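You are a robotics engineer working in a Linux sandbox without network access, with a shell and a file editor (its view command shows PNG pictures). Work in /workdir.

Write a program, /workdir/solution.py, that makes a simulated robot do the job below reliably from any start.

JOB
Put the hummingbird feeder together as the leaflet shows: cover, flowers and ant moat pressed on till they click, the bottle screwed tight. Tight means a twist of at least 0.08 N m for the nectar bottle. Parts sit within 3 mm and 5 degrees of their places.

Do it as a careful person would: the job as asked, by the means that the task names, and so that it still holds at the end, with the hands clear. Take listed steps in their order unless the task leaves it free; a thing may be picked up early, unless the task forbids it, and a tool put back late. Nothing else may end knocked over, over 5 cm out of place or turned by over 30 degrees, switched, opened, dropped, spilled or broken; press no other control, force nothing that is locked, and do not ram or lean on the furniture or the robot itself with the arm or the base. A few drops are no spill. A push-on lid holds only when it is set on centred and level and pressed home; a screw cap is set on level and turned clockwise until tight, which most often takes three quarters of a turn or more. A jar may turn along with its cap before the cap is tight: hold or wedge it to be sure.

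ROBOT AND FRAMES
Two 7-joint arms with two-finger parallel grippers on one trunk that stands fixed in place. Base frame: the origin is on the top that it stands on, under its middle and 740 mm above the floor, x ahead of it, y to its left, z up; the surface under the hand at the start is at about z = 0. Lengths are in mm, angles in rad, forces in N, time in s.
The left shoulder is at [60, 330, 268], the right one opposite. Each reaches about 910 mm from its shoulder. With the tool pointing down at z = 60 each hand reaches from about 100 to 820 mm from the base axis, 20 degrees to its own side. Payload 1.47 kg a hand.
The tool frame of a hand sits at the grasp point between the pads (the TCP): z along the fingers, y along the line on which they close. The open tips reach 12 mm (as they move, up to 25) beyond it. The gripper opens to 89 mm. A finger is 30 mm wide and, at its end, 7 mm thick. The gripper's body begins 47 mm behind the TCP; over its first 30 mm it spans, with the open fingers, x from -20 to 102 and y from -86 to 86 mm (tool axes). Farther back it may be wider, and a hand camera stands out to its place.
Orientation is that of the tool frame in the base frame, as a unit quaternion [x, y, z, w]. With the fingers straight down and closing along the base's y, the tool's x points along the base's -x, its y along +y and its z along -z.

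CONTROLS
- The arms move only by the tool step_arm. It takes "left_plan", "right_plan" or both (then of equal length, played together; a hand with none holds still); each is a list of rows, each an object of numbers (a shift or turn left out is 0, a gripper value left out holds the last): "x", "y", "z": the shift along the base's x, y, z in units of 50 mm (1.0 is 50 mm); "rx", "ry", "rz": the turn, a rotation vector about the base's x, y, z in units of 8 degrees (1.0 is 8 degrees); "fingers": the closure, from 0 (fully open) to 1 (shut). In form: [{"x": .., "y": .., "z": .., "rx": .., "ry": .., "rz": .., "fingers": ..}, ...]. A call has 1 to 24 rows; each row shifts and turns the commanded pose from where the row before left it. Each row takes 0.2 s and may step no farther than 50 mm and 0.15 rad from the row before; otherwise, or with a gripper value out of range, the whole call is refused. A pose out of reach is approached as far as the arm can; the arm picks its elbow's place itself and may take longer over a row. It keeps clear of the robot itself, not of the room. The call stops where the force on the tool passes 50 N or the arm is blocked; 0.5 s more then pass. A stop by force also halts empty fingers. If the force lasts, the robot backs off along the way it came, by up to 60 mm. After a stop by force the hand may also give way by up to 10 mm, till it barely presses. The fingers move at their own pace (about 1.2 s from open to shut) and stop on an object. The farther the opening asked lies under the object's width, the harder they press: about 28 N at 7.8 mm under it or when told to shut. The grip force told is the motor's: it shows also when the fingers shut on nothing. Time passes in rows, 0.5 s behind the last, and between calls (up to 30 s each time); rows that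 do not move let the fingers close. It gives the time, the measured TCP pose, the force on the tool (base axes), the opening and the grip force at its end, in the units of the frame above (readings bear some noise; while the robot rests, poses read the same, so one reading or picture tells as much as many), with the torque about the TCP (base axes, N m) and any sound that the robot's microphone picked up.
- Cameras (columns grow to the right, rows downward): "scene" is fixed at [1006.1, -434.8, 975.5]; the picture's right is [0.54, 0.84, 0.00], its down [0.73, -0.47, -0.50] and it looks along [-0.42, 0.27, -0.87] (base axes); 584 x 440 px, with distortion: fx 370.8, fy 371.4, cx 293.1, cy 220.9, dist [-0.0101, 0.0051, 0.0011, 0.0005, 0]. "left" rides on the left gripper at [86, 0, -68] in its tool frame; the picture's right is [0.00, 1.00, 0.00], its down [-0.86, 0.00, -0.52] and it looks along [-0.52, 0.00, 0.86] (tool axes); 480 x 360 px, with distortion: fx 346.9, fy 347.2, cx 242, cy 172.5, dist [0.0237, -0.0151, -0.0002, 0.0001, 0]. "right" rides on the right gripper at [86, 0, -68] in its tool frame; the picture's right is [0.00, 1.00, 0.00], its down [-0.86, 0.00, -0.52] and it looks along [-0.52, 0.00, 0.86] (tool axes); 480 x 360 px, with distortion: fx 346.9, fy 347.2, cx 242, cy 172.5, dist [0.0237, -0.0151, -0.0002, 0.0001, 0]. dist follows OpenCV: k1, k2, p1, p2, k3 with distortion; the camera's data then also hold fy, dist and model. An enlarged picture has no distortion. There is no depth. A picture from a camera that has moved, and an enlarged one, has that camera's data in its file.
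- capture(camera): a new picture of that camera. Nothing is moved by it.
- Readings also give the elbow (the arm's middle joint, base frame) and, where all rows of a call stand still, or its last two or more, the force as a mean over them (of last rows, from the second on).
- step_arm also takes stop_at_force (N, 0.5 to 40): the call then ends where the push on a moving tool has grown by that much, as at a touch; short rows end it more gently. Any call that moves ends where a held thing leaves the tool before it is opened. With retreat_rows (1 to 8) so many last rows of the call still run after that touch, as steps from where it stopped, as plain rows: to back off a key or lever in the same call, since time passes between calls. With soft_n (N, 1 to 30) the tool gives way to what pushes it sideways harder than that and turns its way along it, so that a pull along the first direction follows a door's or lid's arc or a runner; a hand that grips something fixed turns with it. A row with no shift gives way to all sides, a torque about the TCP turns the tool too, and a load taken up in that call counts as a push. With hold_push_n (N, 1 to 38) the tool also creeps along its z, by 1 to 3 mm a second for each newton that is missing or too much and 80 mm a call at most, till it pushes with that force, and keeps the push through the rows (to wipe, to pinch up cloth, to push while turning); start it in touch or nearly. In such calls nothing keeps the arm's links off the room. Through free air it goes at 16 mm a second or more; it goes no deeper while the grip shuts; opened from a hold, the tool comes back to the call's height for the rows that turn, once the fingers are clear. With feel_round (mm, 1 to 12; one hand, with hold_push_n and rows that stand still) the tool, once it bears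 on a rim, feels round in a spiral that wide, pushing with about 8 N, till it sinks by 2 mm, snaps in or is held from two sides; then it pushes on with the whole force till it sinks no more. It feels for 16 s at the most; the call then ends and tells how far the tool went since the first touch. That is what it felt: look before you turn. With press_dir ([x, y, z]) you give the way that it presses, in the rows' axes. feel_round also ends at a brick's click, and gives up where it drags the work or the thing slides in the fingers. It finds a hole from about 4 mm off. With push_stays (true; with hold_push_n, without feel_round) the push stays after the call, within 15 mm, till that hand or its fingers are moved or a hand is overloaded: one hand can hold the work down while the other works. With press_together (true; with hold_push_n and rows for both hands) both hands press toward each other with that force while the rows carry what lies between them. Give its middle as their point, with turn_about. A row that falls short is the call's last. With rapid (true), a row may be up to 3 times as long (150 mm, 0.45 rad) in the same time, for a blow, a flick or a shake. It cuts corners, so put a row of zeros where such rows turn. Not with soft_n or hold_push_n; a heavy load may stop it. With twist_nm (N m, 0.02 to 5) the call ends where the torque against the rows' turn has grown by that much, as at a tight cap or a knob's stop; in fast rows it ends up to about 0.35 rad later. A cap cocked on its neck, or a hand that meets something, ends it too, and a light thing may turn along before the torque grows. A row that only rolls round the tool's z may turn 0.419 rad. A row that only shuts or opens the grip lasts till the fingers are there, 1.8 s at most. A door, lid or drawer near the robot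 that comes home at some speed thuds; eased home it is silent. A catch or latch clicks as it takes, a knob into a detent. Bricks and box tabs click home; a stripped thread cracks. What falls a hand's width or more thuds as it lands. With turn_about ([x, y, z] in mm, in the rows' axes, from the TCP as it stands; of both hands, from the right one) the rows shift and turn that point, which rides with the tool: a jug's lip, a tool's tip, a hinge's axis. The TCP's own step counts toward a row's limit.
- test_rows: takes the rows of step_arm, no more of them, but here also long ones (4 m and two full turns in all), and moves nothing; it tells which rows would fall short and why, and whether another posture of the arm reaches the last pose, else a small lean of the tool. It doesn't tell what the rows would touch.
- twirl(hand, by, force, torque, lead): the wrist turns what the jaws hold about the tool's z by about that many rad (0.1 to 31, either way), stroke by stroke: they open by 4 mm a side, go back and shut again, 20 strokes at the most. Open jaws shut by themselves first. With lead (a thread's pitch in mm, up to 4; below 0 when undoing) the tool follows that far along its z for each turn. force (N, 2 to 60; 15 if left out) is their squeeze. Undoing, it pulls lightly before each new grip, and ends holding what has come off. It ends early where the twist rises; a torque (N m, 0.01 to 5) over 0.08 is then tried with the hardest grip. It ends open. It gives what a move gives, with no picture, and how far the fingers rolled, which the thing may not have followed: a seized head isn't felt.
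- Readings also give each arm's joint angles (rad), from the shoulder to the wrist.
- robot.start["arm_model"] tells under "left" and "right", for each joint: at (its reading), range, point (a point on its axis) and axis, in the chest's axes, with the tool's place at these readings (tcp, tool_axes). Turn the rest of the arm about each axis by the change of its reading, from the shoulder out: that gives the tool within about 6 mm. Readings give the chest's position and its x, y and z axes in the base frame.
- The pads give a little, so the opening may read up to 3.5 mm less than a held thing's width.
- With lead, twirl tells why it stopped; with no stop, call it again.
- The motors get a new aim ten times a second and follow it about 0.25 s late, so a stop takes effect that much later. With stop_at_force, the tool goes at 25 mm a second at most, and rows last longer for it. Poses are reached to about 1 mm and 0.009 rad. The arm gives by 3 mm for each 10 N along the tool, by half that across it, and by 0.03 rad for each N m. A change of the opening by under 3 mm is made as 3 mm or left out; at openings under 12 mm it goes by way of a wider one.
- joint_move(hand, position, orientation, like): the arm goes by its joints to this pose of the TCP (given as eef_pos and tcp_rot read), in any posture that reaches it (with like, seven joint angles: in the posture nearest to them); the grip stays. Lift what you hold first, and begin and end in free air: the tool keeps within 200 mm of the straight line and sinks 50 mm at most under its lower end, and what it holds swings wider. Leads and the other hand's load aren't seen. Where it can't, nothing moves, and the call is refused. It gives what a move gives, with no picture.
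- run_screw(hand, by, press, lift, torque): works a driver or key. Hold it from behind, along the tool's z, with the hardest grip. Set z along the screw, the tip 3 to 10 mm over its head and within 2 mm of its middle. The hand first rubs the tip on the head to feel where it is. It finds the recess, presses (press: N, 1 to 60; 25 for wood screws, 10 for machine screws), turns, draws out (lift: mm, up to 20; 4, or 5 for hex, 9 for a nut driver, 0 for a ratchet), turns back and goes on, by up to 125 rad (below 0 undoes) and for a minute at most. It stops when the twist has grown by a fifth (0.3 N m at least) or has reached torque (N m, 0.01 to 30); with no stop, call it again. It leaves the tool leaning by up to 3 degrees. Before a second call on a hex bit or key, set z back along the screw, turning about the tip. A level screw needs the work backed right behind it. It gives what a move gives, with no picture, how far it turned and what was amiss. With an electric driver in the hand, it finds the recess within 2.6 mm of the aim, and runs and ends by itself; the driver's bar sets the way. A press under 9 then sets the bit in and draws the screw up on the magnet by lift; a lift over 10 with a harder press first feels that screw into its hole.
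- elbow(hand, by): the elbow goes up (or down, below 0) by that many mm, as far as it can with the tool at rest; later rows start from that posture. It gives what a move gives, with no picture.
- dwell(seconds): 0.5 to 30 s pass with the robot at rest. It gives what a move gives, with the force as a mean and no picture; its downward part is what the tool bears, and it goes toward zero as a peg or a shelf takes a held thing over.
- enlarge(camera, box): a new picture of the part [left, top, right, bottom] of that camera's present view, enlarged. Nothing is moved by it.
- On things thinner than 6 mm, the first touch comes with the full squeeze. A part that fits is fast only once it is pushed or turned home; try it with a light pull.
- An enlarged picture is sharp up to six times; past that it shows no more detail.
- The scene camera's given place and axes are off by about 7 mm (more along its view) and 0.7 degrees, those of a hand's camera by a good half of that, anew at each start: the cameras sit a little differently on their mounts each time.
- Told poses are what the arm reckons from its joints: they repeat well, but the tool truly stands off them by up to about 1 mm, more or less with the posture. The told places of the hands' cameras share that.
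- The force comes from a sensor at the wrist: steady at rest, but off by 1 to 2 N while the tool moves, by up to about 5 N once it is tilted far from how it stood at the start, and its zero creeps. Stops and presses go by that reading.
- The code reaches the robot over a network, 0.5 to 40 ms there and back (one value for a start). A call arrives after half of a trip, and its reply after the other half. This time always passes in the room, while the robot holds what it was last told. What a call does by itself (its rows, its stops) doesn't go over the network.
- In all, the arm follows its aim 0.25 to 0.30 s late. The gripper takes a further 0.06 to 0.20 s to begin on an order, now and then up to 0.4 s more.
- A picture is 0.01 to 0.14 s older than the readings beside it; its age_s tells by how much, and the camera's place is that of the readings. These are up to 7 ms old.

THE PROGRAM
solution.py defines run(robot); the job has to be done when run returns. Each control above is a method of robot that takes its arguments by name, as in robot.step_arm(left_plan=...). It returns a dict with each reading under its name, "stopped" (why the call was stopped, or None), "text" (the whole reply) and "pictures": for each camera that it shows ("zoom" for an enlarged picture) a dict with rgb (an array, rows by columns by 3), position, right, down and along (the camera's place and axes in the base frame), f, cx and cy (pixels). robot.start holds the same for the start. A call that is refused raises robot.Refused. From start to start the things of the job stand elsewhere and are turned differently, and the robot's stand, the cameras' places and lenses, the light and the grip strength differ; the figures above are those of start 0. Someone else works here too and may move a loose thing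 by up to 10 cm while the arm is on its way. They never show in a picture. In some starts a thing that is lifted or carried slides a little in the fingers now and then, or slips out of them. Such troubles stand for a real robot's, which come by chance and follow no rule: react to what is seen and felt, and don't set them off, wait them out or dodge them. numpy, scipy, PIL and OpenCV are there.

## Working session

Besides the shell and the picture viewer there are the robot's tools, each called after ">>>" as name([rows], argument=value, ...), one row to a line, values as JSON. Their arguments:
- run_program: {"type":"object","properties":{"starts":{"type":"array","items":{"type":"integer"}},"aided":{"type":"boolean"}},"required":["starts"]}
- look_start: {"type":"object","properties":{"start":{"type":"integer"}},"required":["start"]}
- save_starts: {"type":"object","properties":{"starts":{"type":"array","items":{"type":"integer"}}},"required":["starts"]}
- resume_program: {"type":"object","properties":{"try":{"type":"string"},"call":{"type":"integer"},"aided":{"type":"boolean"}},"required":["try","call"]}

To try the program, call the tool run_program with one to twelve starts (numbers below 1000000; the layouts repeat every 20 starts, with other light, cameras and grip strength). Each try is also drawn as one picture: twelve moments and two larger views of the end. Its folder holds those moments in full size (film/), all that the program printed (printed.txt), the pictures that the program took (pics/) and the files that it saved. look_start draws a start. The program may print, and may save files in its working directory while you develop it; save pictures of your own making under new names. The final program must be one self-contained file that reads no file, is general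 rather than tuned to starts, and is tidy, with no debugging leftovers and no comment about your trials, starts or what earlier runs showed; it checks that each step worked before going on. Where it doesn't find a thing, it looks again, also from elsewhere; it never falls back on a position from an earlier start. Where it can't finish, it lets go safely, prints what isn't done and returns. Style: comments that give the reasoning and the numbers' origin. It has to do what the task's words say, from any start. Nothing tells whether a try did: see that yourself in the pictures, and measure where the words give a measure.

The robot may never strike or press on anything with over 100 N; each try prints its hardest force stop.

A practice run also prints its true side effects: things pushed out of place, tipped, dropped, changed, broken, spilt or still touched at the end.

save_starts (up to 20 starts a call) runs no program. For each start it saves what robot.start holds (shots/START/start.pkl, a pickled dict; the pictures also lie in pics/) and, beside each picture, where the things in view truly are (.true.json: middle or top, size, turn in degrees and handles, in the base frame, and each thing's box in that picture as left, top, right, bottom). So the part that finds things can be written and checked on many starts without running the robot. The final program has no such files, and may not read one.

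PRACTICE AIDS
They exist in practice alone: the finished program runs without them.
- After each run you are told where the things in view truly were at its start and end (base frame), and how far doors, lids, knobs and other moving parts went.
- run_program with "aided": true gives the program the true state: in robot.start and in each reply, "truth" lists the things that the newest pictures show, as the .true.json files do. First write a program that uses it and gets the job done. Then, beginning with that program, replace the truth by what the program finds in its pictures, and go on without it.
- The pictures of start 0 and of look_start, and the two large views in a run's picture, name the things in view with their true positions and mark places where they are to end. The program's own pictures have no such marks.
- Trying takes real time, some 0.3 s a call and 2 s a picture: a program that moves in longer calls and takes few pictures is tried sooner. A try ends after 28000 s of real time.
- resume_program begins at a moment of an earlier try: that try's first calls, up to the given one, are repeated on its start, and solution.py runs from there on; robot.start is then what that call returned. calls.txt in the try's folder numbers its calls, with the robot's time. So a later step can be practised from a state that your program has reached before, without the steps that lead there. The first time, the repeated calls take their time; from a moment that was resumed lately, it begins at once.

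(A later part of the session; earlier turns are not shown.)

```bash
cd /workdir; ls runs; ls runs/009_start4; cat runs/009_start4/log.txt
```

```text
002_start11
003_start11
004_start15
005_start15
005_start35
006_start0
006_start12
006_start16
006_start19
006_start3
006_start8
007_start3
008_start3
009_start104
009_start124
009_start144
009_start24
009_start4
009_start44
009_start64
009_start84
calls.txt
data.pkl
film
film.png
log.txt
pics
printed.txt
solution.py
/workdir/runs/009_start4 OFF 0
calib right [-3.04  3.02  9.03] 0.9910116929274339
calib left [ 4.52 -0.    4.45] 0.9685388452866498
  look left [284.74 238.32   0.45] [-0. -0.  1.] 0.98
grip basin t 23.2 [334.9 209.6  47.9] F [ 0.   0.1 -0.2] T [-0.03, -0.04, 0.0] w 5.3 None left joints allow a turn about the tool's z of: [4.712, -1.745] [('arm_model', {'left': {'at': [-1.50308, -0.26581, -0.03875, 1.98531, -0.01012, 1.4207, 1.59925], 'range': [[-3.05433, 3.05433], [-2.02458, 2.05949], [-3.05433, 3.05433], [-0.05236, 3.15905], [-3.05433, 3.05433], [-1.65806, 3.10669], [-3.05433, 3.05433]], 'point': [[60.0, 330.0, 0.0], [60.0, 330.0, 0.0], [54.8, 253.2, 282.7], [56.2, 303.9, 296.5], [66.6, 653.9, 322.4], [66.6, 653.9, 322.4], [69.0, 730.0, 225.5]], 'axis': [[0.0, 0.0, -1.0], [-0.9977, 0.0677, 0.0], [0.0178, 0.2621, -0.9649], [-0.9995, 0.0303, -0.0102], [-0.0315, -0.9884, 0.1483], [-0.9995, 0.0319, -0.0001], [-0.0002, -0.0011, 1.0]], 'slides': [False, False, False, False, False, False, False], 'tcp': [69.0, 730.2, 75.7], 'tool_axes': [[-1.0, 0.0034, -0.0002], [0.0034, 1.0, 0.0011], [0.0002, 0.0011, -1.0]]}, 'right': {'at': [0.78103, 0.07697, 0.07802, 1.67168, -0.00576, 1.39225, -2.2808], 'range': [[-3.05433, 3.05433], [-2.02458, 2.05949], [-3.05433, 3.05433], [-0.05236, 3.15905], [-3.05433, 3.05433], [-1.65806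, 3.10669], [-3.05433, 3.05433]], 'point': [[60.0, -330.0, 0.0], [60.0, -330.0, 0.0], [76.0, -314.1, 292.2], [110.2, -274.5, 288.1], [339.5, -9.0, 303.9], [339.5, -9.0, 303.9], [389.1, 48.7, 207.0]], 'axis': [[0.0, 0.0, 1.0], [-0.704, 0.7102, 0.0], [0.0546, 0.0541, 0.997], [-0.757, 0.6534, 0.006], [0.6423, 0.7458, -0.1767], [-0.7577, 0.6527, 0.0003], [0.0004, 0.0009, -1.0]], 'slides': [False, False, False, False, False, False, False], 'tcp': [389.2, 48.8, 57.2], 'tool_axes': [[-1.0, 0.0012, -0.0004], [0.0012, 1.0, 0.0009], [0.0004, 0.0009, -1.0]]}}), ("left joints allow a turn about the tool's z of", [4.712, -1.745]), ("right joints allow a turn about the tool's z of", [5.236, -0.698])]
lift t 24.2 [333.6 208.6 107.3] F [-0.4  0.2 -1.3] T [-0.05, -0.09, 0.0] w 5.3 None left joints allow a turn about the tool's z of: [5.236, -2.443] [("left joints allow a turn about the tool's z of", [5.236, -2.443])]
  inhand d [-0.27  0.66  0.43] [ 0.33  0.05 -0.63] 0.93
down t 29.0 [399.9 141.7  47.9] F [ 0.  -0.1  0.2] T [0.06, 0.0, 0.0] w 5.3 stopped in row 1 (left hand): the force on the tool changed by as much as was asked; the commanded pose now lies on the row's line, as far along as the tool got left joints allow a turn about the tool's z of: [4.712, -1.396]|stopped in row 1 (left hand): the force on the tool changed by as much as was asked; the commanded pose now lies on the row's line, as far along as the tool got [("left joints allow a turn about the tool's z of", [4.712, -1.396])]
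eased t 29.8 [399.9 141.6  47.9] F [-0.1 -0.3  0. ] T [0.07, -0.02, -0.01] w 5.3 None left joints allow a turn about the tool's z of: [4.712, -1.396] [('arm_model', {'left': {'at': [-1.50308, -0.26581, -0.03875, 1.98531, -0.01012, 1.4207, 1.59925], 'range': [[-3.05433, 3.05433], [-2.02458, 2.05949], [-3.05433, 3.05433], [-0.05236, 3.15905], [-3.05433, 3.05433], [-1.65806, 3.10669], [-3.05433, 3.05433]], 'point': [[60.0, 330.0, 0.0], [60.0, 330.0, 0.0], [54.8, 253.2, 282.7], [56.2, 303.9, 296.5], [66.6, 653.9, 322.4], [66.6, 653.9, 322.4], [69.0, 730.0, 225.5]], 'axis': [[0.0, 0.0, -1.0], [-0.9977, 0.0677, 0.0], [0.0178, 0.2621, -0.9649], [-0.9995, 0.0303, -0.0102], [-0.0315, -0.9884, 0.1483], [-0.9995, 0.0319, -0.0001], [-0.0002, -0.0011, 1.0]], 'slides': [False, False, False, False, False, False, False], 'tcp': [69.0, 730.2, 75.7], 'tool_axes': [[-1.0, 0.0034, -0.0002], [0.0034, 1.0, 0.0011], [0.0002, 0.0011, -1.0]]}, 'right': {'at': [0.78103, 0.07697, 0.07802, 1.67168, -0.00576, 1.39225, -2.2808], 'range': [[-3.05433, 3.05433], [-2.02458, 2.05949], [-3.05433, 3.05433], [-0.05236, 3.15905], [-3.05433, 3.05433], [-1.65806, 3.10669], [-3.05433, 3.05433]], 'point': [[60.0, -330.0, 0.0], [60.0, -330.0, 0.0], [76.0, -314.1, 292.2], [110.2, -274.5, 288.1], [339.5, -9.0, 303.9], [339.5, -9.0, 303.9], [389.1, 48.7, 207.0]], 'axis': [[0.0, 0.0, 1.0], [-0.704, 0.7102, 0.0], [0.0546, 0.0541, 0.997], [-0.757, 0.6534, 0.006], [0.6423, 0.7458, -0.1767], [-0.7577, 0.6527, 0.0003], [0.0004, 0.0009, -1.0]], 'slides': [False, False, False, False, False, False, False], 'tcp': [389.2, 48.8, 57.2], 'tool_axes': [[-1.0, 0.0012, -0.0004], [0.0012, 1.0, 0.0009], [0.0004, 0.0009, -1.0]]}}), ("left joints allow a turn about the tool's z of", [4.712, -1.396]), ("right joints allow a turn about the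 tool's z of", [5.236, -0.698])]
  look left [349.81 169.81   0.11] [0. 0. 1.] 0.81
  look left [209.97  33.24  -0.35] [-0. -0.  1.] 0.93
grip ring t 39.6 [282.5 -12.9  32.1] F [-0.2 -0.4 -0.2] T [0.07, -0.02, -0.01] w 7.1 None left joints allow a turn about the tool's z of: [5.76, -1.047] [('arm_model', {'left': {'at': [-1.50308, -0.26581, -0.03875, 1.98531, -0.01012, 1.4207, 1.59925], 'range': [[-3.05433, 3.05433], [-2.02458, 2.05949], [-3.05433, 3.05433], [-0.05236, 3.15905], [-3.05433, 3.05433], [-1.65806, 3.10669], [-3.05433, 3.05433]], 'point': [[60.0, 330.0, 0.0], [60.0, 330.0, 0.0], [54.8, 253.2, 282.7], [56.2, 303.9, 296.5], [66.6, 653.9, 322.4], [66.6, 653.9, 322.4], [69.0, 730.0, 225.5]], 'axis': [[0.0, 0.0, -1.0], [-0.9977, 0.0677, 0.0], [0.0178, 0.2621, -0.9649], [-0.9995, 0.0303, -0.0102], [-0.0315, -0.9884, 0.1483], [-0.9995, 0.0319, -0.0001], [-0.0002, -0.0011, 1.0]], 'slides': [False, False, False, False, False, False, False], 'tcp': [69.0, 730.2, 75.7], 'tool_axes': [[-1.0, 0.0034, -0.0002], [0.0034, 1.0, 0.0011], [0.0002, 0.0011, -1.0]]}, 'right': {'at': [0.78103, 0.07697, 0.07802, 1.67168, -0.00576, 1.39225, -2.2808], 'range': [[-3.05433, 3.05433], [-2.02458, 2.05949], [-3.05433, 3.05433], [-0.05236, 3.15905], [-3.05433, 3.05433], [-1.65806, 3.10669], [-3.05433, 3.05433]], 'point': [[60.0, -330.0, 0.0], [60.0, -330.0, 0.0], [76.0, -314.1, 292.2], [110.2, -274.5, 288.1], [339.5, -9.0, 303.9], [339.5, -9.0, 303.9], [389.1, 48.7, 207.0]], 'axis': [[0.0, 0.0, 1.0], [-0.704, 0.7102, 0.0], [0.0546, 0.0541, 0.997], [-0.757, 0.6534, 0.006], [0.6423, 0.7458, -0.1767], [-0.7577, 0.6527, 0.0003], [0.0004, 0.0009, -1.0]], 'slides': [False, False, False, False, False, False, False], 'tcp': [389.2, 48.8, 57.2], 'tool_axes': [[-1.0, 0.0012, -0.0004], [0.0012, 1.0, 0.0009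], [0.0004, 0.0009, -1.0]]}}), ("left joints allow a turn about the tool's z of", [5.76, -1.047]), ("right joints allow a turn about the tool's z of", [5.236, -0.698])]
lift t 40.6 [283.2 -12.2  91.2] F [-0.2  0.  -0.4] T [-0.03, -0.05, -0.01] w 7.1 None left joints allow a turn about the tool's z of: [5.061, -1.047] [("left joints allow a turn about the tool's z of", [5.061, -1.047])]
  inhand d [-2.37 -0.8  -1.18] [ 0.07  0.03 -0.3 ] 0.76
ring down t 47.2 [425.4 127.9  49.4] F [0.  0.  0.4] T [0.02, 0.06, 0.0] w 7.1 stopped in row 1 (left hand): the force on the tool changed by as much as was asked; the commanded pose now lies on the row's line, as far along as the tool got left joints allow a turn about the tool's z of: [4.712, -1.571]|stopped in row 1 (left hand): the force on the tool changed by as much as was asked; the commanded pose now lies on the row's line, as far along as the tool got [("left joints allow a turn about the tool's z of", [4.712, -1.571])]
  want [425.62 127.56  49.77]
eased t 47.9 [425.7 127.8  49.4] F [0.1 0.2 0. ] T [0.0, 0.04, 0.0] w 7.1 None left joints allow a turn about the tool's z of: [4.712, -1.571] [('arm_model', {'left': {'at': [-1.50308, -0.26581, -0.03875, 1.98531, -0.01012, 1.4207, 1.59925], 'range': [[-3.05433, 3.05433], [-2.02458, 2.05949], [-3.05433, 3.05433], [-0.05236, 3.15905], [-3.05433, 3.05433], [-1.65806, 3.10669], [-3.05433, 3.05433]], 'point': [[60.0, 330.0, 0.0], [60.0, 330.0, 0.0], [54.8, 253.2, 282.7], [56.2, 303.9, 296.5], [66.6, 653.9, 322.4], [66.6, 653.9, 322.4], [69.0, 730.0, 225.5]], 'axis': [[0.0, 0.0, -1.0], [-0.9977, 0.0677, 0.0], [0.0178, 0.2621, -0.9649], [-0.9995, 0.0303, -0.0102], [-0.0315, -0.9884, 0.1483], [-0.9995, 0.0319, -0.0001], [-0.0002, -0.0011, 1.0]], 'slides': [False, False, False, False, False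, False, False], 'tcp': [69.0, 730.2, 75.7], 'tool_axes': [[-1.0, 0.0034, -0.0002], [0.0034, 1.0, 0.0011], [0.0002, 0.0011, -1.0]]}, 'right': {'at': [0.78103, 0.07697, 0.07802, 1.67168, -0.00576, 1.39225, -2.2808], 'range': [[-3.05433, 3.05433], [-2.02458, 2.05949], [-3.05433, 3.05433], [-0.05236, 3.15905], [-3.05433, 3.05433], [-1.65806, 3.10669], [-3.05433, 3.05433]], 'point': [[60.0, -330.0, 0.0], [60.0, -330.0, 0.0], [76.0, -314.1, 292.2], [110.2, -274.5, 288.1], [339.5, -9.0, 303.9], [339.5, -9.0, 303.9], [389.1, 48.7, 207.0]], 'axis': [[0.0, 0.0, 1.0], [-0.704, 0.7102, 0.0], [0.0546, 0.0541, 0.997], [-0.757, 0.6534, 0.006], [0.6423, 0.7458, -0.1767], [-0.7577, 0.6527, 0.0003], [0.0004, 0.0009, -1.0]], 'slides': [False, False, False, False, False, False, False], 'tcp': [389.2, 48.8, 57.2], 'tool_axes': [[-1.0, 0.0012, -0.0004], [0.0012, 1.0, 0.0009], [0.0004, 0.0009, -1.0]]}}), ("left joints allow a turn about the tool's z of", [4.712, -1.571]), ("right joints allow a turn about the tool's z of", [5.236, -0.698])]
  truth [(' basin', [350.0, 170.0, 20.0], -82.0, 0), ('h ring', [350.0, 170.0, 28.0], -178.0, 0)]
  look left [349.27 170.17  17.89] [-0.   -0.01  1.  ] 0.7
  look left [349.45 167.48  25.19] [-0.01  0.14  0.99] 0.33
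  look right [ 343.38 -213.73   -0.32] [-0.   -0.01  1.  ] 0.96
grip cover t 61.0 [ 343.1 -214.1   38.8] F [ 0.  -0.3 -0.1] T [0.05, -0.01, 0.01] w 38.8 None right joints allow a turn about the tool's z of: [4.014, -2.269] [('arm_model', {'left': {'at': [-1.50308, -0.26581, -0.03875, 1.98531, -0.01012, 1.4207, 1.59925], 'range': [[-3.05433, 3.05433], [-2.02458, 2.05949], [-3.05433, 3.05433], [-0.05236, 3.15905], [-3.05433, 3.05433], [-1.65806, 3.10669], [-3.05433, 3.05433]], 'point': [[60.0, 330.0, 0.0], [60.0, 330.0, 0.0], [54.8, 253.2, 282.7], [56.2, 303.9, 296.5], [66.6, 653.9, 322.4], [66.6, 653.9, 322.4], [69.0, 730.0, 225.5]], 'axis': [[0.0, 0.0, -1.0], [-0.9977, 0.0677, 0.0], [0.0178, 0.2621, -0.9649], [-0.9995, 0.0303, -0.0102], [-0.0315, -0.9884, 0.1483], [-0.9995, 0.0319, -0.0001], [-0.0002, -0.0011, 1.0]], 'slides': [False, False, False, False, False, False, False], 'tcp': [69.0, 730.2, 75.7], 'tool_axes': [[-1.0, 0.0034, -0.0002], [0.0034, 1.0, 0.0011], [0.0002, 0.0011, -1.0]]}, 'right': {'at': [0.78103, 0.07697, 0.07802, 1.67168, -0.00576, 1.39225, -2.2808], 'range': [[-3.05433, 3.05433], [-2.02458, 2.05949], [-3.05433, 3.05433], [-0.05236, 3.15905], [-3.05433, 3.05433], [-1.65806, 3.10669], [-3.05433, 3.05433]], 'point': [[60.0, -330.0, 0.0], [60.0, -330.0, 0.0], [76.0, -314.1, 292.2], [110.2, -274.5, 288.1], [339.5, -9.0, 303.9], [339.5, -9.0, 303.9], [389.1, 48.7, 207.0]], 'axis': [[0.0, 0.0, 1.0], [-0.704, 0.7102, 0.0], [0.0546, 0.0541, 0.997], [-0.757, 0.6534, 0.006], [0.6423, 0.7458, -0.1767], [-0.7577, 0.6527, 0.0003], [0.0004, 0.0009, -1.0]], 'slides': [False, False, False, False, False, False, False], 'tcp': [389.2, 48.8, 57.2], 'tool_axes': [[-1.0, 0.0012, -0.0004], [0.0012, 1.0, 0.0009], [0.0004, 0.0009, -1.0]]}}), ("left joints allow a turn about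 the tool's z of", [4.538, -1.396]), ("right joints allow a turn about the tool's z of", [4.014, -2.269])]
< truncated lines 79-122 >
...rn about the tool's z of: [3.84, -2.269] [("left joints allow a turn about the tool's z of", [3.84, -2.269])]
 push t 119.0 [389.7 152.1  82.6] F [-2.6  2.2 15. ] T [0.15, 0.19, -0.01] w 13.9 None left joints allow a turn about the tool's z of: [3.84, -2.269] [("left joints allow a turn about the tool's z of", [3.84, -2.269])]
 push t 119.7 [390.1 152.   82.5] F [-3.6  1.4 18.8] T [0.21, 0.25, 0.01] w 13.9 None left joints allow a turn about the tool's z of: [3.84, -2.269] [("left joints allow a turn about the tool's z of", [3.84, -2.269])]
 push t 120.5 [390.7 151.7  82.7] F [-4.   1.8 20.8] T [0.2, 0.31, 0.01] w 13.9 None left joints allow a turn about the tool's z of: [3.84, -2.269] [("left joints allow a turn about the tool's z of", [3.84, -2.269])]
 push t 121.2 [391.  151.3  82.7] F [-5.   2.3 23.3] T [0.21, 0.3, 0.01] w 13.9 None left joints allow a turn about the tool's z of: [3.84, -2.269] [("left joints allow a turn about the tool's z of", [3.84, -2.269])]
 push t 121.9 [390.9 151.3  82.7] F [-3.9  2.5 24.4] T [0.2, 0.25, 0.0] w 13.9 None left joints allow a turn about the tool's z of: [3.84, -2.269] [("left joints allow a turn about the tool's z of", [3.84, -2.269])]
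 push t 122.7 [391.3 151.1  82.7] F [-4.4  2.9 26.4] T [0.22, 0.29, 0.0] w 13.9 None left joints allow a turn about the tool's z of: [3.84, -2.269] [("left joints allow a turn about the tool's z of", [3.84, -2.269])]
 push t 123.4 [392.1 151.1  82.6] F [-5.   3.1 28.8] T [0.25, 0.32, 0.0] w 13.9 None left joints allow a turn about the tool's z of: [3.84, -2.269] [("left joints allow a turn about the tool's z of", [3.84, -2.269])]
 push t 124.2 [392.6 150.7  82.6] F [-6.1  2.4 32.8] T [0.28, 0.39, 0.0] w 13.9 None left joints allow a turn about the tool's z of: [3.665, -2.269] [("left joints allow a turn about the tool's z of", [3.665, -2.269])]
 push t 124.9 [392.9 150.4  82.6] F [-5.4  3.8 34.4] T [0.31, 0.39, 0.0] w 13.9 None left joints allow a turn about the tool's z of: [3.665, -2.269] [("left joints allow a turn about the tool's z of", [3.665, -2.269])]
 push t 125.7 [393.1 150.3  82.6] F [-5.7  3.4 35.9] T [0.26, 0.39, -0.01] w 13.9 None left joints allow a turn about the tool's z of: [3.665, -2.269] [("left joints allow a turn about the tool's z of", [3.665, -2.269])]
 push t 126.4 [393.8 150.   82.4] F [-5.9  3.4 37.8] T [0.27, 0.43, -0.01] w 13.9 None left joints allow a turn about the tool's z of: [3.665, -2.269] [("left joints allow a turn about the tool's z of", [3.665, -2.269])]
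 push t 127.2 [394.1 149.9  82.4] F [-6.4  2.7 39.7] T [0.25, 0.43, 0.0] w 13.9 None left joints allow a turn about the tool's z of: [3.665, -2.269] [("left joints allow a turn about the tool's z of", [3.665, -2.269])]
 push t 127.9 [394.4 149.6  82.7] F [-6.8  3.  41.6] T [0.25, 0.49, 0.0] w 13.9 None left joints allow a turn about the tool's z of: [3.665, -2.269] [("left joints allow a turn about the tool's z of", [3.665, -2.269])]
 push t 128.6 [394.7 149.3  82.7] F [-7.1  3.8 45.2] T [0.27, 0.45, -0.01] w 13.9 None left joints allow a turn about the tool's z of: [3.665, -2.269] [("left joints allow a turn about the tool's z of", [3.665, -2.269])]
  truth [(' basin', [357.0, 173.0, 21.0], -82.0, 2), ('h ring', [357.0, 173.0, 29.0], -179.0, 2), (' cover', [358.0, 172.0, 46.0], -76.0, 2), ('flower', [395.0, 150.0, 57.0], -111.0, 2)]
eased t 129.4 [393.3 150.4  82.5] F [ 0.5 -0.9 18.7] T [-0.01, 0.03, 0.0] w 13.9 None left joints allow a turn about the tool's z of: [3.84, -2.269] [('arm_model', {'left': {'at': [-1.50308, -0.26581, -0.03875, 1.98531, -0.01012, 1.4207, 1.59925], 'range': [[-3.05433, 3.05433], [-2.02458, 2.05949], [-3.05433, 3.05433], [-0.05236, 3.15905], [-3.05433, 3.05433], [-1.65806, 3.10669], [-3.05433, 3.05433]], 'point': [[60.0, 330.0, 0.0], [60.0, 330.0, 0.0], [54.8, 253.2, 282.7], [56.2, 303.9, 296.5], [66.6, 653.9, 322.4], [66.6, 653.9, 322.4], [69.0, 730.0, 225.5]], 'axis': [[0.0, 0.0, -1.0], [-0.9977, 0.0677, 0.0], [0.0178, 0.2621, -0.9649], [-0.9995, 0.0303, -0.0102], [-0.0315, -0.9884, 0.1483], [-0.9995, 0.0319, -0.0001], [-0.0002, -0.0011, 1.0]], 'slides': [False, False, False, False, False, False, False], 'tcp': [69.0, 730.2, 75.7], 'tool_axes': [[-1.0, 0.0034, -0.0002], [0.0034, 1.0, 0.0011], [0.0002, 0.0011, -1.0]]}, 'right': {'at': [0.78103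, 0.07697, 0.07802, 1.67168, -0.00576, 1.39225, -2.2808], 'range': [[-3.05433, 3.05433], [-2.02458, 2.05949], [-3.05433, 3.05433], [-0.05236, 3.15905], [-3.05433, 3.05433], [-1.65806, 3.10669], [-3.05433, 3.05433]], 'point': [[60.0, -330.0, 0.0], [60.0, -330.0, 0.0], [76.0, -314.1, 292.2], [110.2, -274.5, 288.1], [339.5, -9.0, 303.9], [339.5, -9.0, 303.9], [389.1, 48.7, 207.0]], 'axis': [[0.0, 0.0, 1.0], [-0.704, 0.7102, 0.0], [0.0546, 0.0541, 0.997], [-0.757, 0.6534, 0.006], [0.6423, 0.7458, -0.1767], [-0.7577, 0.6527, 0.0003], [0.0004, 0.0009, -1.0]], 'slides': [False, False, False, False, False, False, False], 'tcp': [389.2, 48.8, 57.2], 'tool_axes': [[-1.0, 0.0012, -0.0004], [0.0012, 1.0, 0.0009], [0.0004, 0.0009, -1.0]]}}), ("left joints allow a turn about the tool's z of", [3.84, -2.269]), ("right joints allow a turn about the tool's z of", [4.363, -2.793]), ('heard', 'snap')]
  truth [(' basin', [354.0, 177.0, 20.0], -81.0, 0), ('h ring', [354.0, 178.0, 28.0], -177.0, 0), (' cover', [354.0, 177.0, 45.0], -74.0, 0), ('flower', [391.0, 156.0, 58.0], -110.0, 0)]
  look left [159.74 632.98  -0.12] [-0. -0.  1.] 0.99
grip flower t 139.8 [159.2 633.3  37.7] F [ 0.2  0.  -0.1] T [0.04, 0.02, 0.0] w 13.9 None left joints allow a turn about the tool's z of: [3.84, -2.269] [('arm_model', {'left': {'at': [-1.50308, -0.26581, -0.03875, 1.98531, -0.01012, 1.4207, 1.59925], 'range': [[-3.05433, 3.05433], [-2.02458, 2.05949], [-3.05433, 3.05433], [-0.05236, 3.15905], [-3.05433, 3.05433], [-1.65806, 3.10669], [-3.05433, 3.05433]], 'point': [[60.0, 330.0, 0.0], [60.0, 330.0, 0.0], [54.8, 253.2, 282.7], [56.2, 303.9, 296.5], [66.6, 653.9, 322.4], [66.6, 653.9, 322.4], [69.0, 730.0, 225.5]], 'axis': [[0.0, 0.0, -1.0], [-0.9977, 0.0677, 0.0], [0.0178, 0.2621, -0.9649], [-0.9995, 0.0303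, -0.0102], [-0.0315, -0.9884, 0.1483], [-0.9995, 0.0319, -0.0001], [-0.0002, -0.0011, 1.0]], 'slides': [False, False, False, False, False, False, False], 'tcp': [69.0, 730.2, 75.7], 'tool_axes': [[-1.0, 0.0034, -0.0002], [0.0034, 1.0, 0.0011], [0.0002, 0.0011, -1.0]]}, 'right': {'at': [0.78103, 0.07697, 0.07802, 1.67168, -0.00576, 1.39225, -2.2808], 'range': [[-3.05433, 3.05433], [-2.02458, 2.05949], [-3.05433, 3.05433], [-0.05236, 3.15905], [-3.05433, 3.05433], [-1.65806, 3.10669], [-3.05433, 3.05433]], 'point': [[60.0, -330.0, 0.0], [60.0, -330.0, 0.0], [76.0, -314.1, 292.2], [110.2, -274.5, 288.1], [339.5, -9.0, 303.9], [339.5, -9.0, 303.9], [389.1, 48.7, 207.0]], 'axis': [[0.0, 0.0, 1.0], [-0.704, 0.7102, 0.0], [0.0546, 0.0541, 0.997], [-0.757, 0.6534, 0.006], [0.6423, 0.7458, -0.1767], [-0.7577, 0.6527, 0.0003], [0.0004, 0.0009, -1.0]], 'slides': [False, False, False, False, False, False, False], 'tcp': [389.2, 48.8, 57.2], 'tool_axes': [[-1.0, 0.0012, -0.0004], [0.0012, 1.0, 0.0009], [0.0004, 0.0009, -1.0]]}}), ("left joints allow a turn about the tool's z of", [3.84, -2.269]), ("right joints allow a turn about the tool's z of", [4.363, -2.793]), ('heard', 'snap')]
lift t 140.8 [160.  632.1  97. ] F [0.3 0.1 0.1] T [-0.01, 0.03, 0.0] w 13.9 None left joints allow a turn about the tool's z of: [4.712, -2.967] [("left joints allow a turn about the tool's z of", [4.712, -2.967])]
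  inhand d [-0.57 -0.13 -0.21] [-0.   -1.29  0.16] 0.93
  inhand d [ 0.74  0.17 -0.57] [-0.63  1.16  3.73] 0.97
  look left [353.65 176.87  30.13] [-0.01 -0.    1.  ] 0.9
  seat z [316.62 198.32  82.68]
touch t 147.5 [317.3 197.9  84. ] F [ 0.4 -0.3  1. ] T [0.04, 0.04, 0.0] w 13.6 stopped in row 1 (left hand): the force on the tool changed by as much as was asked; the commanded pose now lies on the row's line, as far along as the tool got left joints allow a turn about the tool's z of: [4.538, -3.142]|stopped in row 1 (left hand): the force on the tool changed by as much as was asked; the commanded pose now lies on the row's line, as far along as the tool got [("left joints allow a turn about the tool's z of", [4.538, -3.142])]
 push t 148.2 [317.5 197.8  84. ] F [ 0.  -0.2  2.4] T [0.05, 0.04, 0.0] w 13.6 None left joints allow a turn about the tool's z of: [4.538, -3.142] [("left joints allow a turn about the tool's z of", [4.538, -3.142])]
 push t 149.0 [317.7 197.9  83.9] F [-0.4 -1.1  4.1] T [0.0, 0.07, 0.0] w 13.6 None left joints allow a turn about the tool's z of: [4.538, -3.142] [("left joints allow a turn about the tool's z of", [4.538, -3.142])]
 push t 149.7 [317.8 198.1  83.8] F [-2.8 -0.2  9.7] T [0.03, 0.13, 0.0] w 13.6 None left joints allow a turn about the tool's z of: [4.538, -3.142] [("left joints allow a turn about the tool's z of", [4.538, -3.142])]
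 push t 150.5 [317.9 197.9  83.7] F [-1.6  1.4 11.1] T [0.08, 0.11, 0.0] w 13.6 None left joints allow a turn about the tool's z of: [4.538, -3.142] [("left joints allow a turn about the tool's z of", [4.538, -3.142])]
 push t 151.2 [317.7 197.7  82.7] F [-2.5  2.6 12.7] T [0.04, 0.12, 0.0] w 13.6 None left joints allow a turn about the tool's z of: [4.538, -3.142]|heard: snap [("left joints allow a turn about the tool's z of", [4.538, -3.142]), ('heard', 'snap')]
 push t 151.9 [318.5 197.6  82.8] F [-4.   1.2 14.7] T [-0.01, 0.15, -0.02] w 13.6 None left joints allow a turn about the tool's z of: [4.538, -3.142] [("left joints allow a turn about the tool's z of", [4.538, -3.142])]
 push t 152.7 [318.6 197.5  82.8] F [-2.8  1.2 15.8] T [0.01, 0.13, -0.02] w 13.6 None left joints allow a turn about the tool's z of: [4.538, -3.142] [("left joints allow a turn about the tool's z of", [4.538, -3.142])]
 push t 153.4 [318.8 197.5  82.7] F [-3.9  1.9 18.8] T [0.03, 0.17, -0.02] w 13.6 None left joints allow a turn about the tool's z of: [4.538, -3.142] [("left joints allow a turn about the tool's z of", [4.538, -3.142])]
 push t 154.2 [319.1 197.4  82.3] F [-6.   2.7 23.6] T [0.08, 0.18, 0.0] w 13.6 None left joints allow a turn about the tool's z of: [4.538, -3.142] [("left joints allow a turn about the tool's z of", [4.538, -3.142])]
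 push t 154.9 [319.5 197.2  82.3] F [-7.   3.4 26.8] T [0.07, 0.22, -0.01] w 13.6 None left joints allow a turn about the tool's z of: [4.538, -3.142] [("left joints allow a turn about the tool's z of", [4.538, -3.142])]
 push t 155.7 [319.7 196.9  82.4] F [-5.3  3.5 28. ] T [0.09, 0.22, -0.01] w 13.6 None left joints allow a turn about the tool's z of: [4.538, -3.142] [("left joints allow a turn about the tool's z of", [4.538, -3.142])]
 push t 156.4 [320.  196.7  82.3] F [-6.2  4.1 30.2] T [0.09, 0.2, -0.01] w 13.6 None left joints allow a turn about the tool's z of: [4.538, -3.142] [("left joints allow a turn about the tool's z of", [4.538, -3.142])]
 push t 157.2 [320.6 196.5  82.2] F [-7.2  4.7 33.1] T [0.12, 0.24, -0.02] w 13.6 None left joints allow a turn about the tool's z of: [4.538, -3.142] [("left joints allow a turn about the tool's z of", [4.538, -3.142])]
 push t 157.9 [321.  196.4  82.2] F [-7.   3.1 34.4] T [0.11, 0.29, -0.01] w 13.6 None left joints allow a turn about the tool's z of: [4.538, -3.142] [("left joints allow a turn about the tool's z of", [4.538, -3.142])]
 push t 158.6 [321.3 196.1  82.3] F [-8.1  3.5 36.1] T [0.12, 0.31, -0.02] w 13.6 None left joints allow a turn about the tool's z of: [4.538, -3.142] [("left joints allow a turn about the tool's z of", [4.538, -3.142])]
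 push t 159.4 [321.7 195.8  82.3] F [-8.7  6.4 41.6] T [0.16, 0.27, -0.02] w 13.6 None left joints allow a turn about the tool's z of: [4.538, -3.142] [("left joints allow a turn about the tool's z of", [4.538, -3.142])]
 push t 160.1 [322.1 195.7  82.1] F [-8.6  5.  42.3] T [0.15, 0.33, -0.02] w 13.6 None left joints allow a turn about the tool's z of: [4.538, -3.142] [("left joints allow a turn about the tool's z of", [4.538, -3.142])]
  truth [(' basin', [359.0, 174.0, 20.0], -81.0, 0), ('h ring', [360.0, 175.0, 27.0], -178.0, 0), (' cover', [359.0, 175.0, 45.0], -75.0, 0), ('flower', [396.0, 153.0, 58.0], -110.0, 0), ('flower', [322.0, 196.0, 57.0], -89.0, 0)]
eased t 160.9 [321.7 196.   82.4] F [ 3.  -0.9 14.1] T [-0.03, -0.04, -0.02] w 13.6 None left joints allow a turn about the tool's z of: [4.538, -3.142] [('arm_model', {'left': {'at': [-1.50308, -0.26581, -0.03875, 1.98531, -0.01012, 1.4207, 1.59925], 'range': [[-3.05433, 3.05433], [-2.02458, 2.05949], [-3.05433, 3.05433], [-0.05236, 3.15905], [-3.05433, 3.05433], [-1.65806, 3.10669], [-3.05433, 3.05433]], 'point': [[60.0, 330.0, 0.0], [60.0, 330.0, 0.0], [54.8, 253.2, 282.7], [56.2, 303.9, 296.5], [66.6, 653.9, 322.4], [66.6, 653.9, 322.4], [69.0, 730.0, 225.5]], 'axis': [[0.0, 0.0, -1.0], [-0.9977, 0.0677, 0.0], [0.0178, 0.2621, -0.9649], [-0.9995, 0.0303, -0.0102], [-0.0315, -0.9884, 0.1483], [-0.9995, 0.0319, -0.0001], [-0.0002, -0.0011, 1.0]], 'slides': [False, False, False, False, False, False, False], 'tcp': [69.0, 730.2, 75.7], 'tool_axes': [[-1.0, 0.0034, -0.0002], [0.0034, 1.0, 0.0011], [0.0002, 0.0011, -1.0]]}, 'right': {'at': [0.78103, 0.07697, 0.07802, 1.67168, -0.00576, 1.39225, -2.2808], 'range': [[-3.05433, 3.05433], [-2.02458, 2.05949], [-3.05433, 3.05433], [-0.05236, 3.15905], [-3.05433, 3.05433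], [-1.65806, 3.10669], [-3.05433, 3.05433]], 'point': [[60.0, -330.0, 0.0], [60.0, -330.0, 0.0], [76.0, -314.1, 292.2], [110.2, -274.5, 288.1], [339.5, -9.0, 303.9], [339.5, -9.0, 303.9], [389.1, 48.7, 207.0]], 'axis': [[0.0, 0.0, 1.0], [-0.704, 0.7102, 0.0], [0.0546, 0.0541, 0.997], [-0.757, 0.6534, 0.006], [0.6423, 0.7458, -0.1767], [-0.7577, 0.6527, 0.0003], [0.0004, 0.0009, -1.0]], 'slides': [False, False, False, False, False, False, False], 'tcp': [389.2, 48.8, 57.2], 'tool_axes': [[-1.0, 0.0012, -0.0004], [0.0012, 1.0, 0.0009], [0.0004, 0.0009, -1.0]]}}), ("left joints allow a turn about the tool's z of", [4.538, -3.142]), ("right joints allow a turn about the tool's z of", [4.363, -2.793]), ('heard', 'snap')]
  truth [(' basin', [359.0, 173.0, 20.0], -83.0, 0), ('h ring', [359.0, 173.0, 28.0], -180.0, 0), (' cover', [359.0, 173.0, 45.0], -77.0, 0), ('flower', [395.0, 150.0, 58.0], -112.0, 0), ('flower', [322.0, 195.0, 58.0], -91.0, 0)]
  look left [ 14.92 798.2  -32.95] [-0.02 -0.04  1.  ] 0.2
bottle (array([-14.15, 743.51,  26.64]), array([[-0.  ,  0.89,  0.46],
       [ 0.  , -0.46,  0.89],
       [ 1.  ,  0.  , -0.  ]])) 0.93383139151114
FAILED the left hand finds no way there
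```

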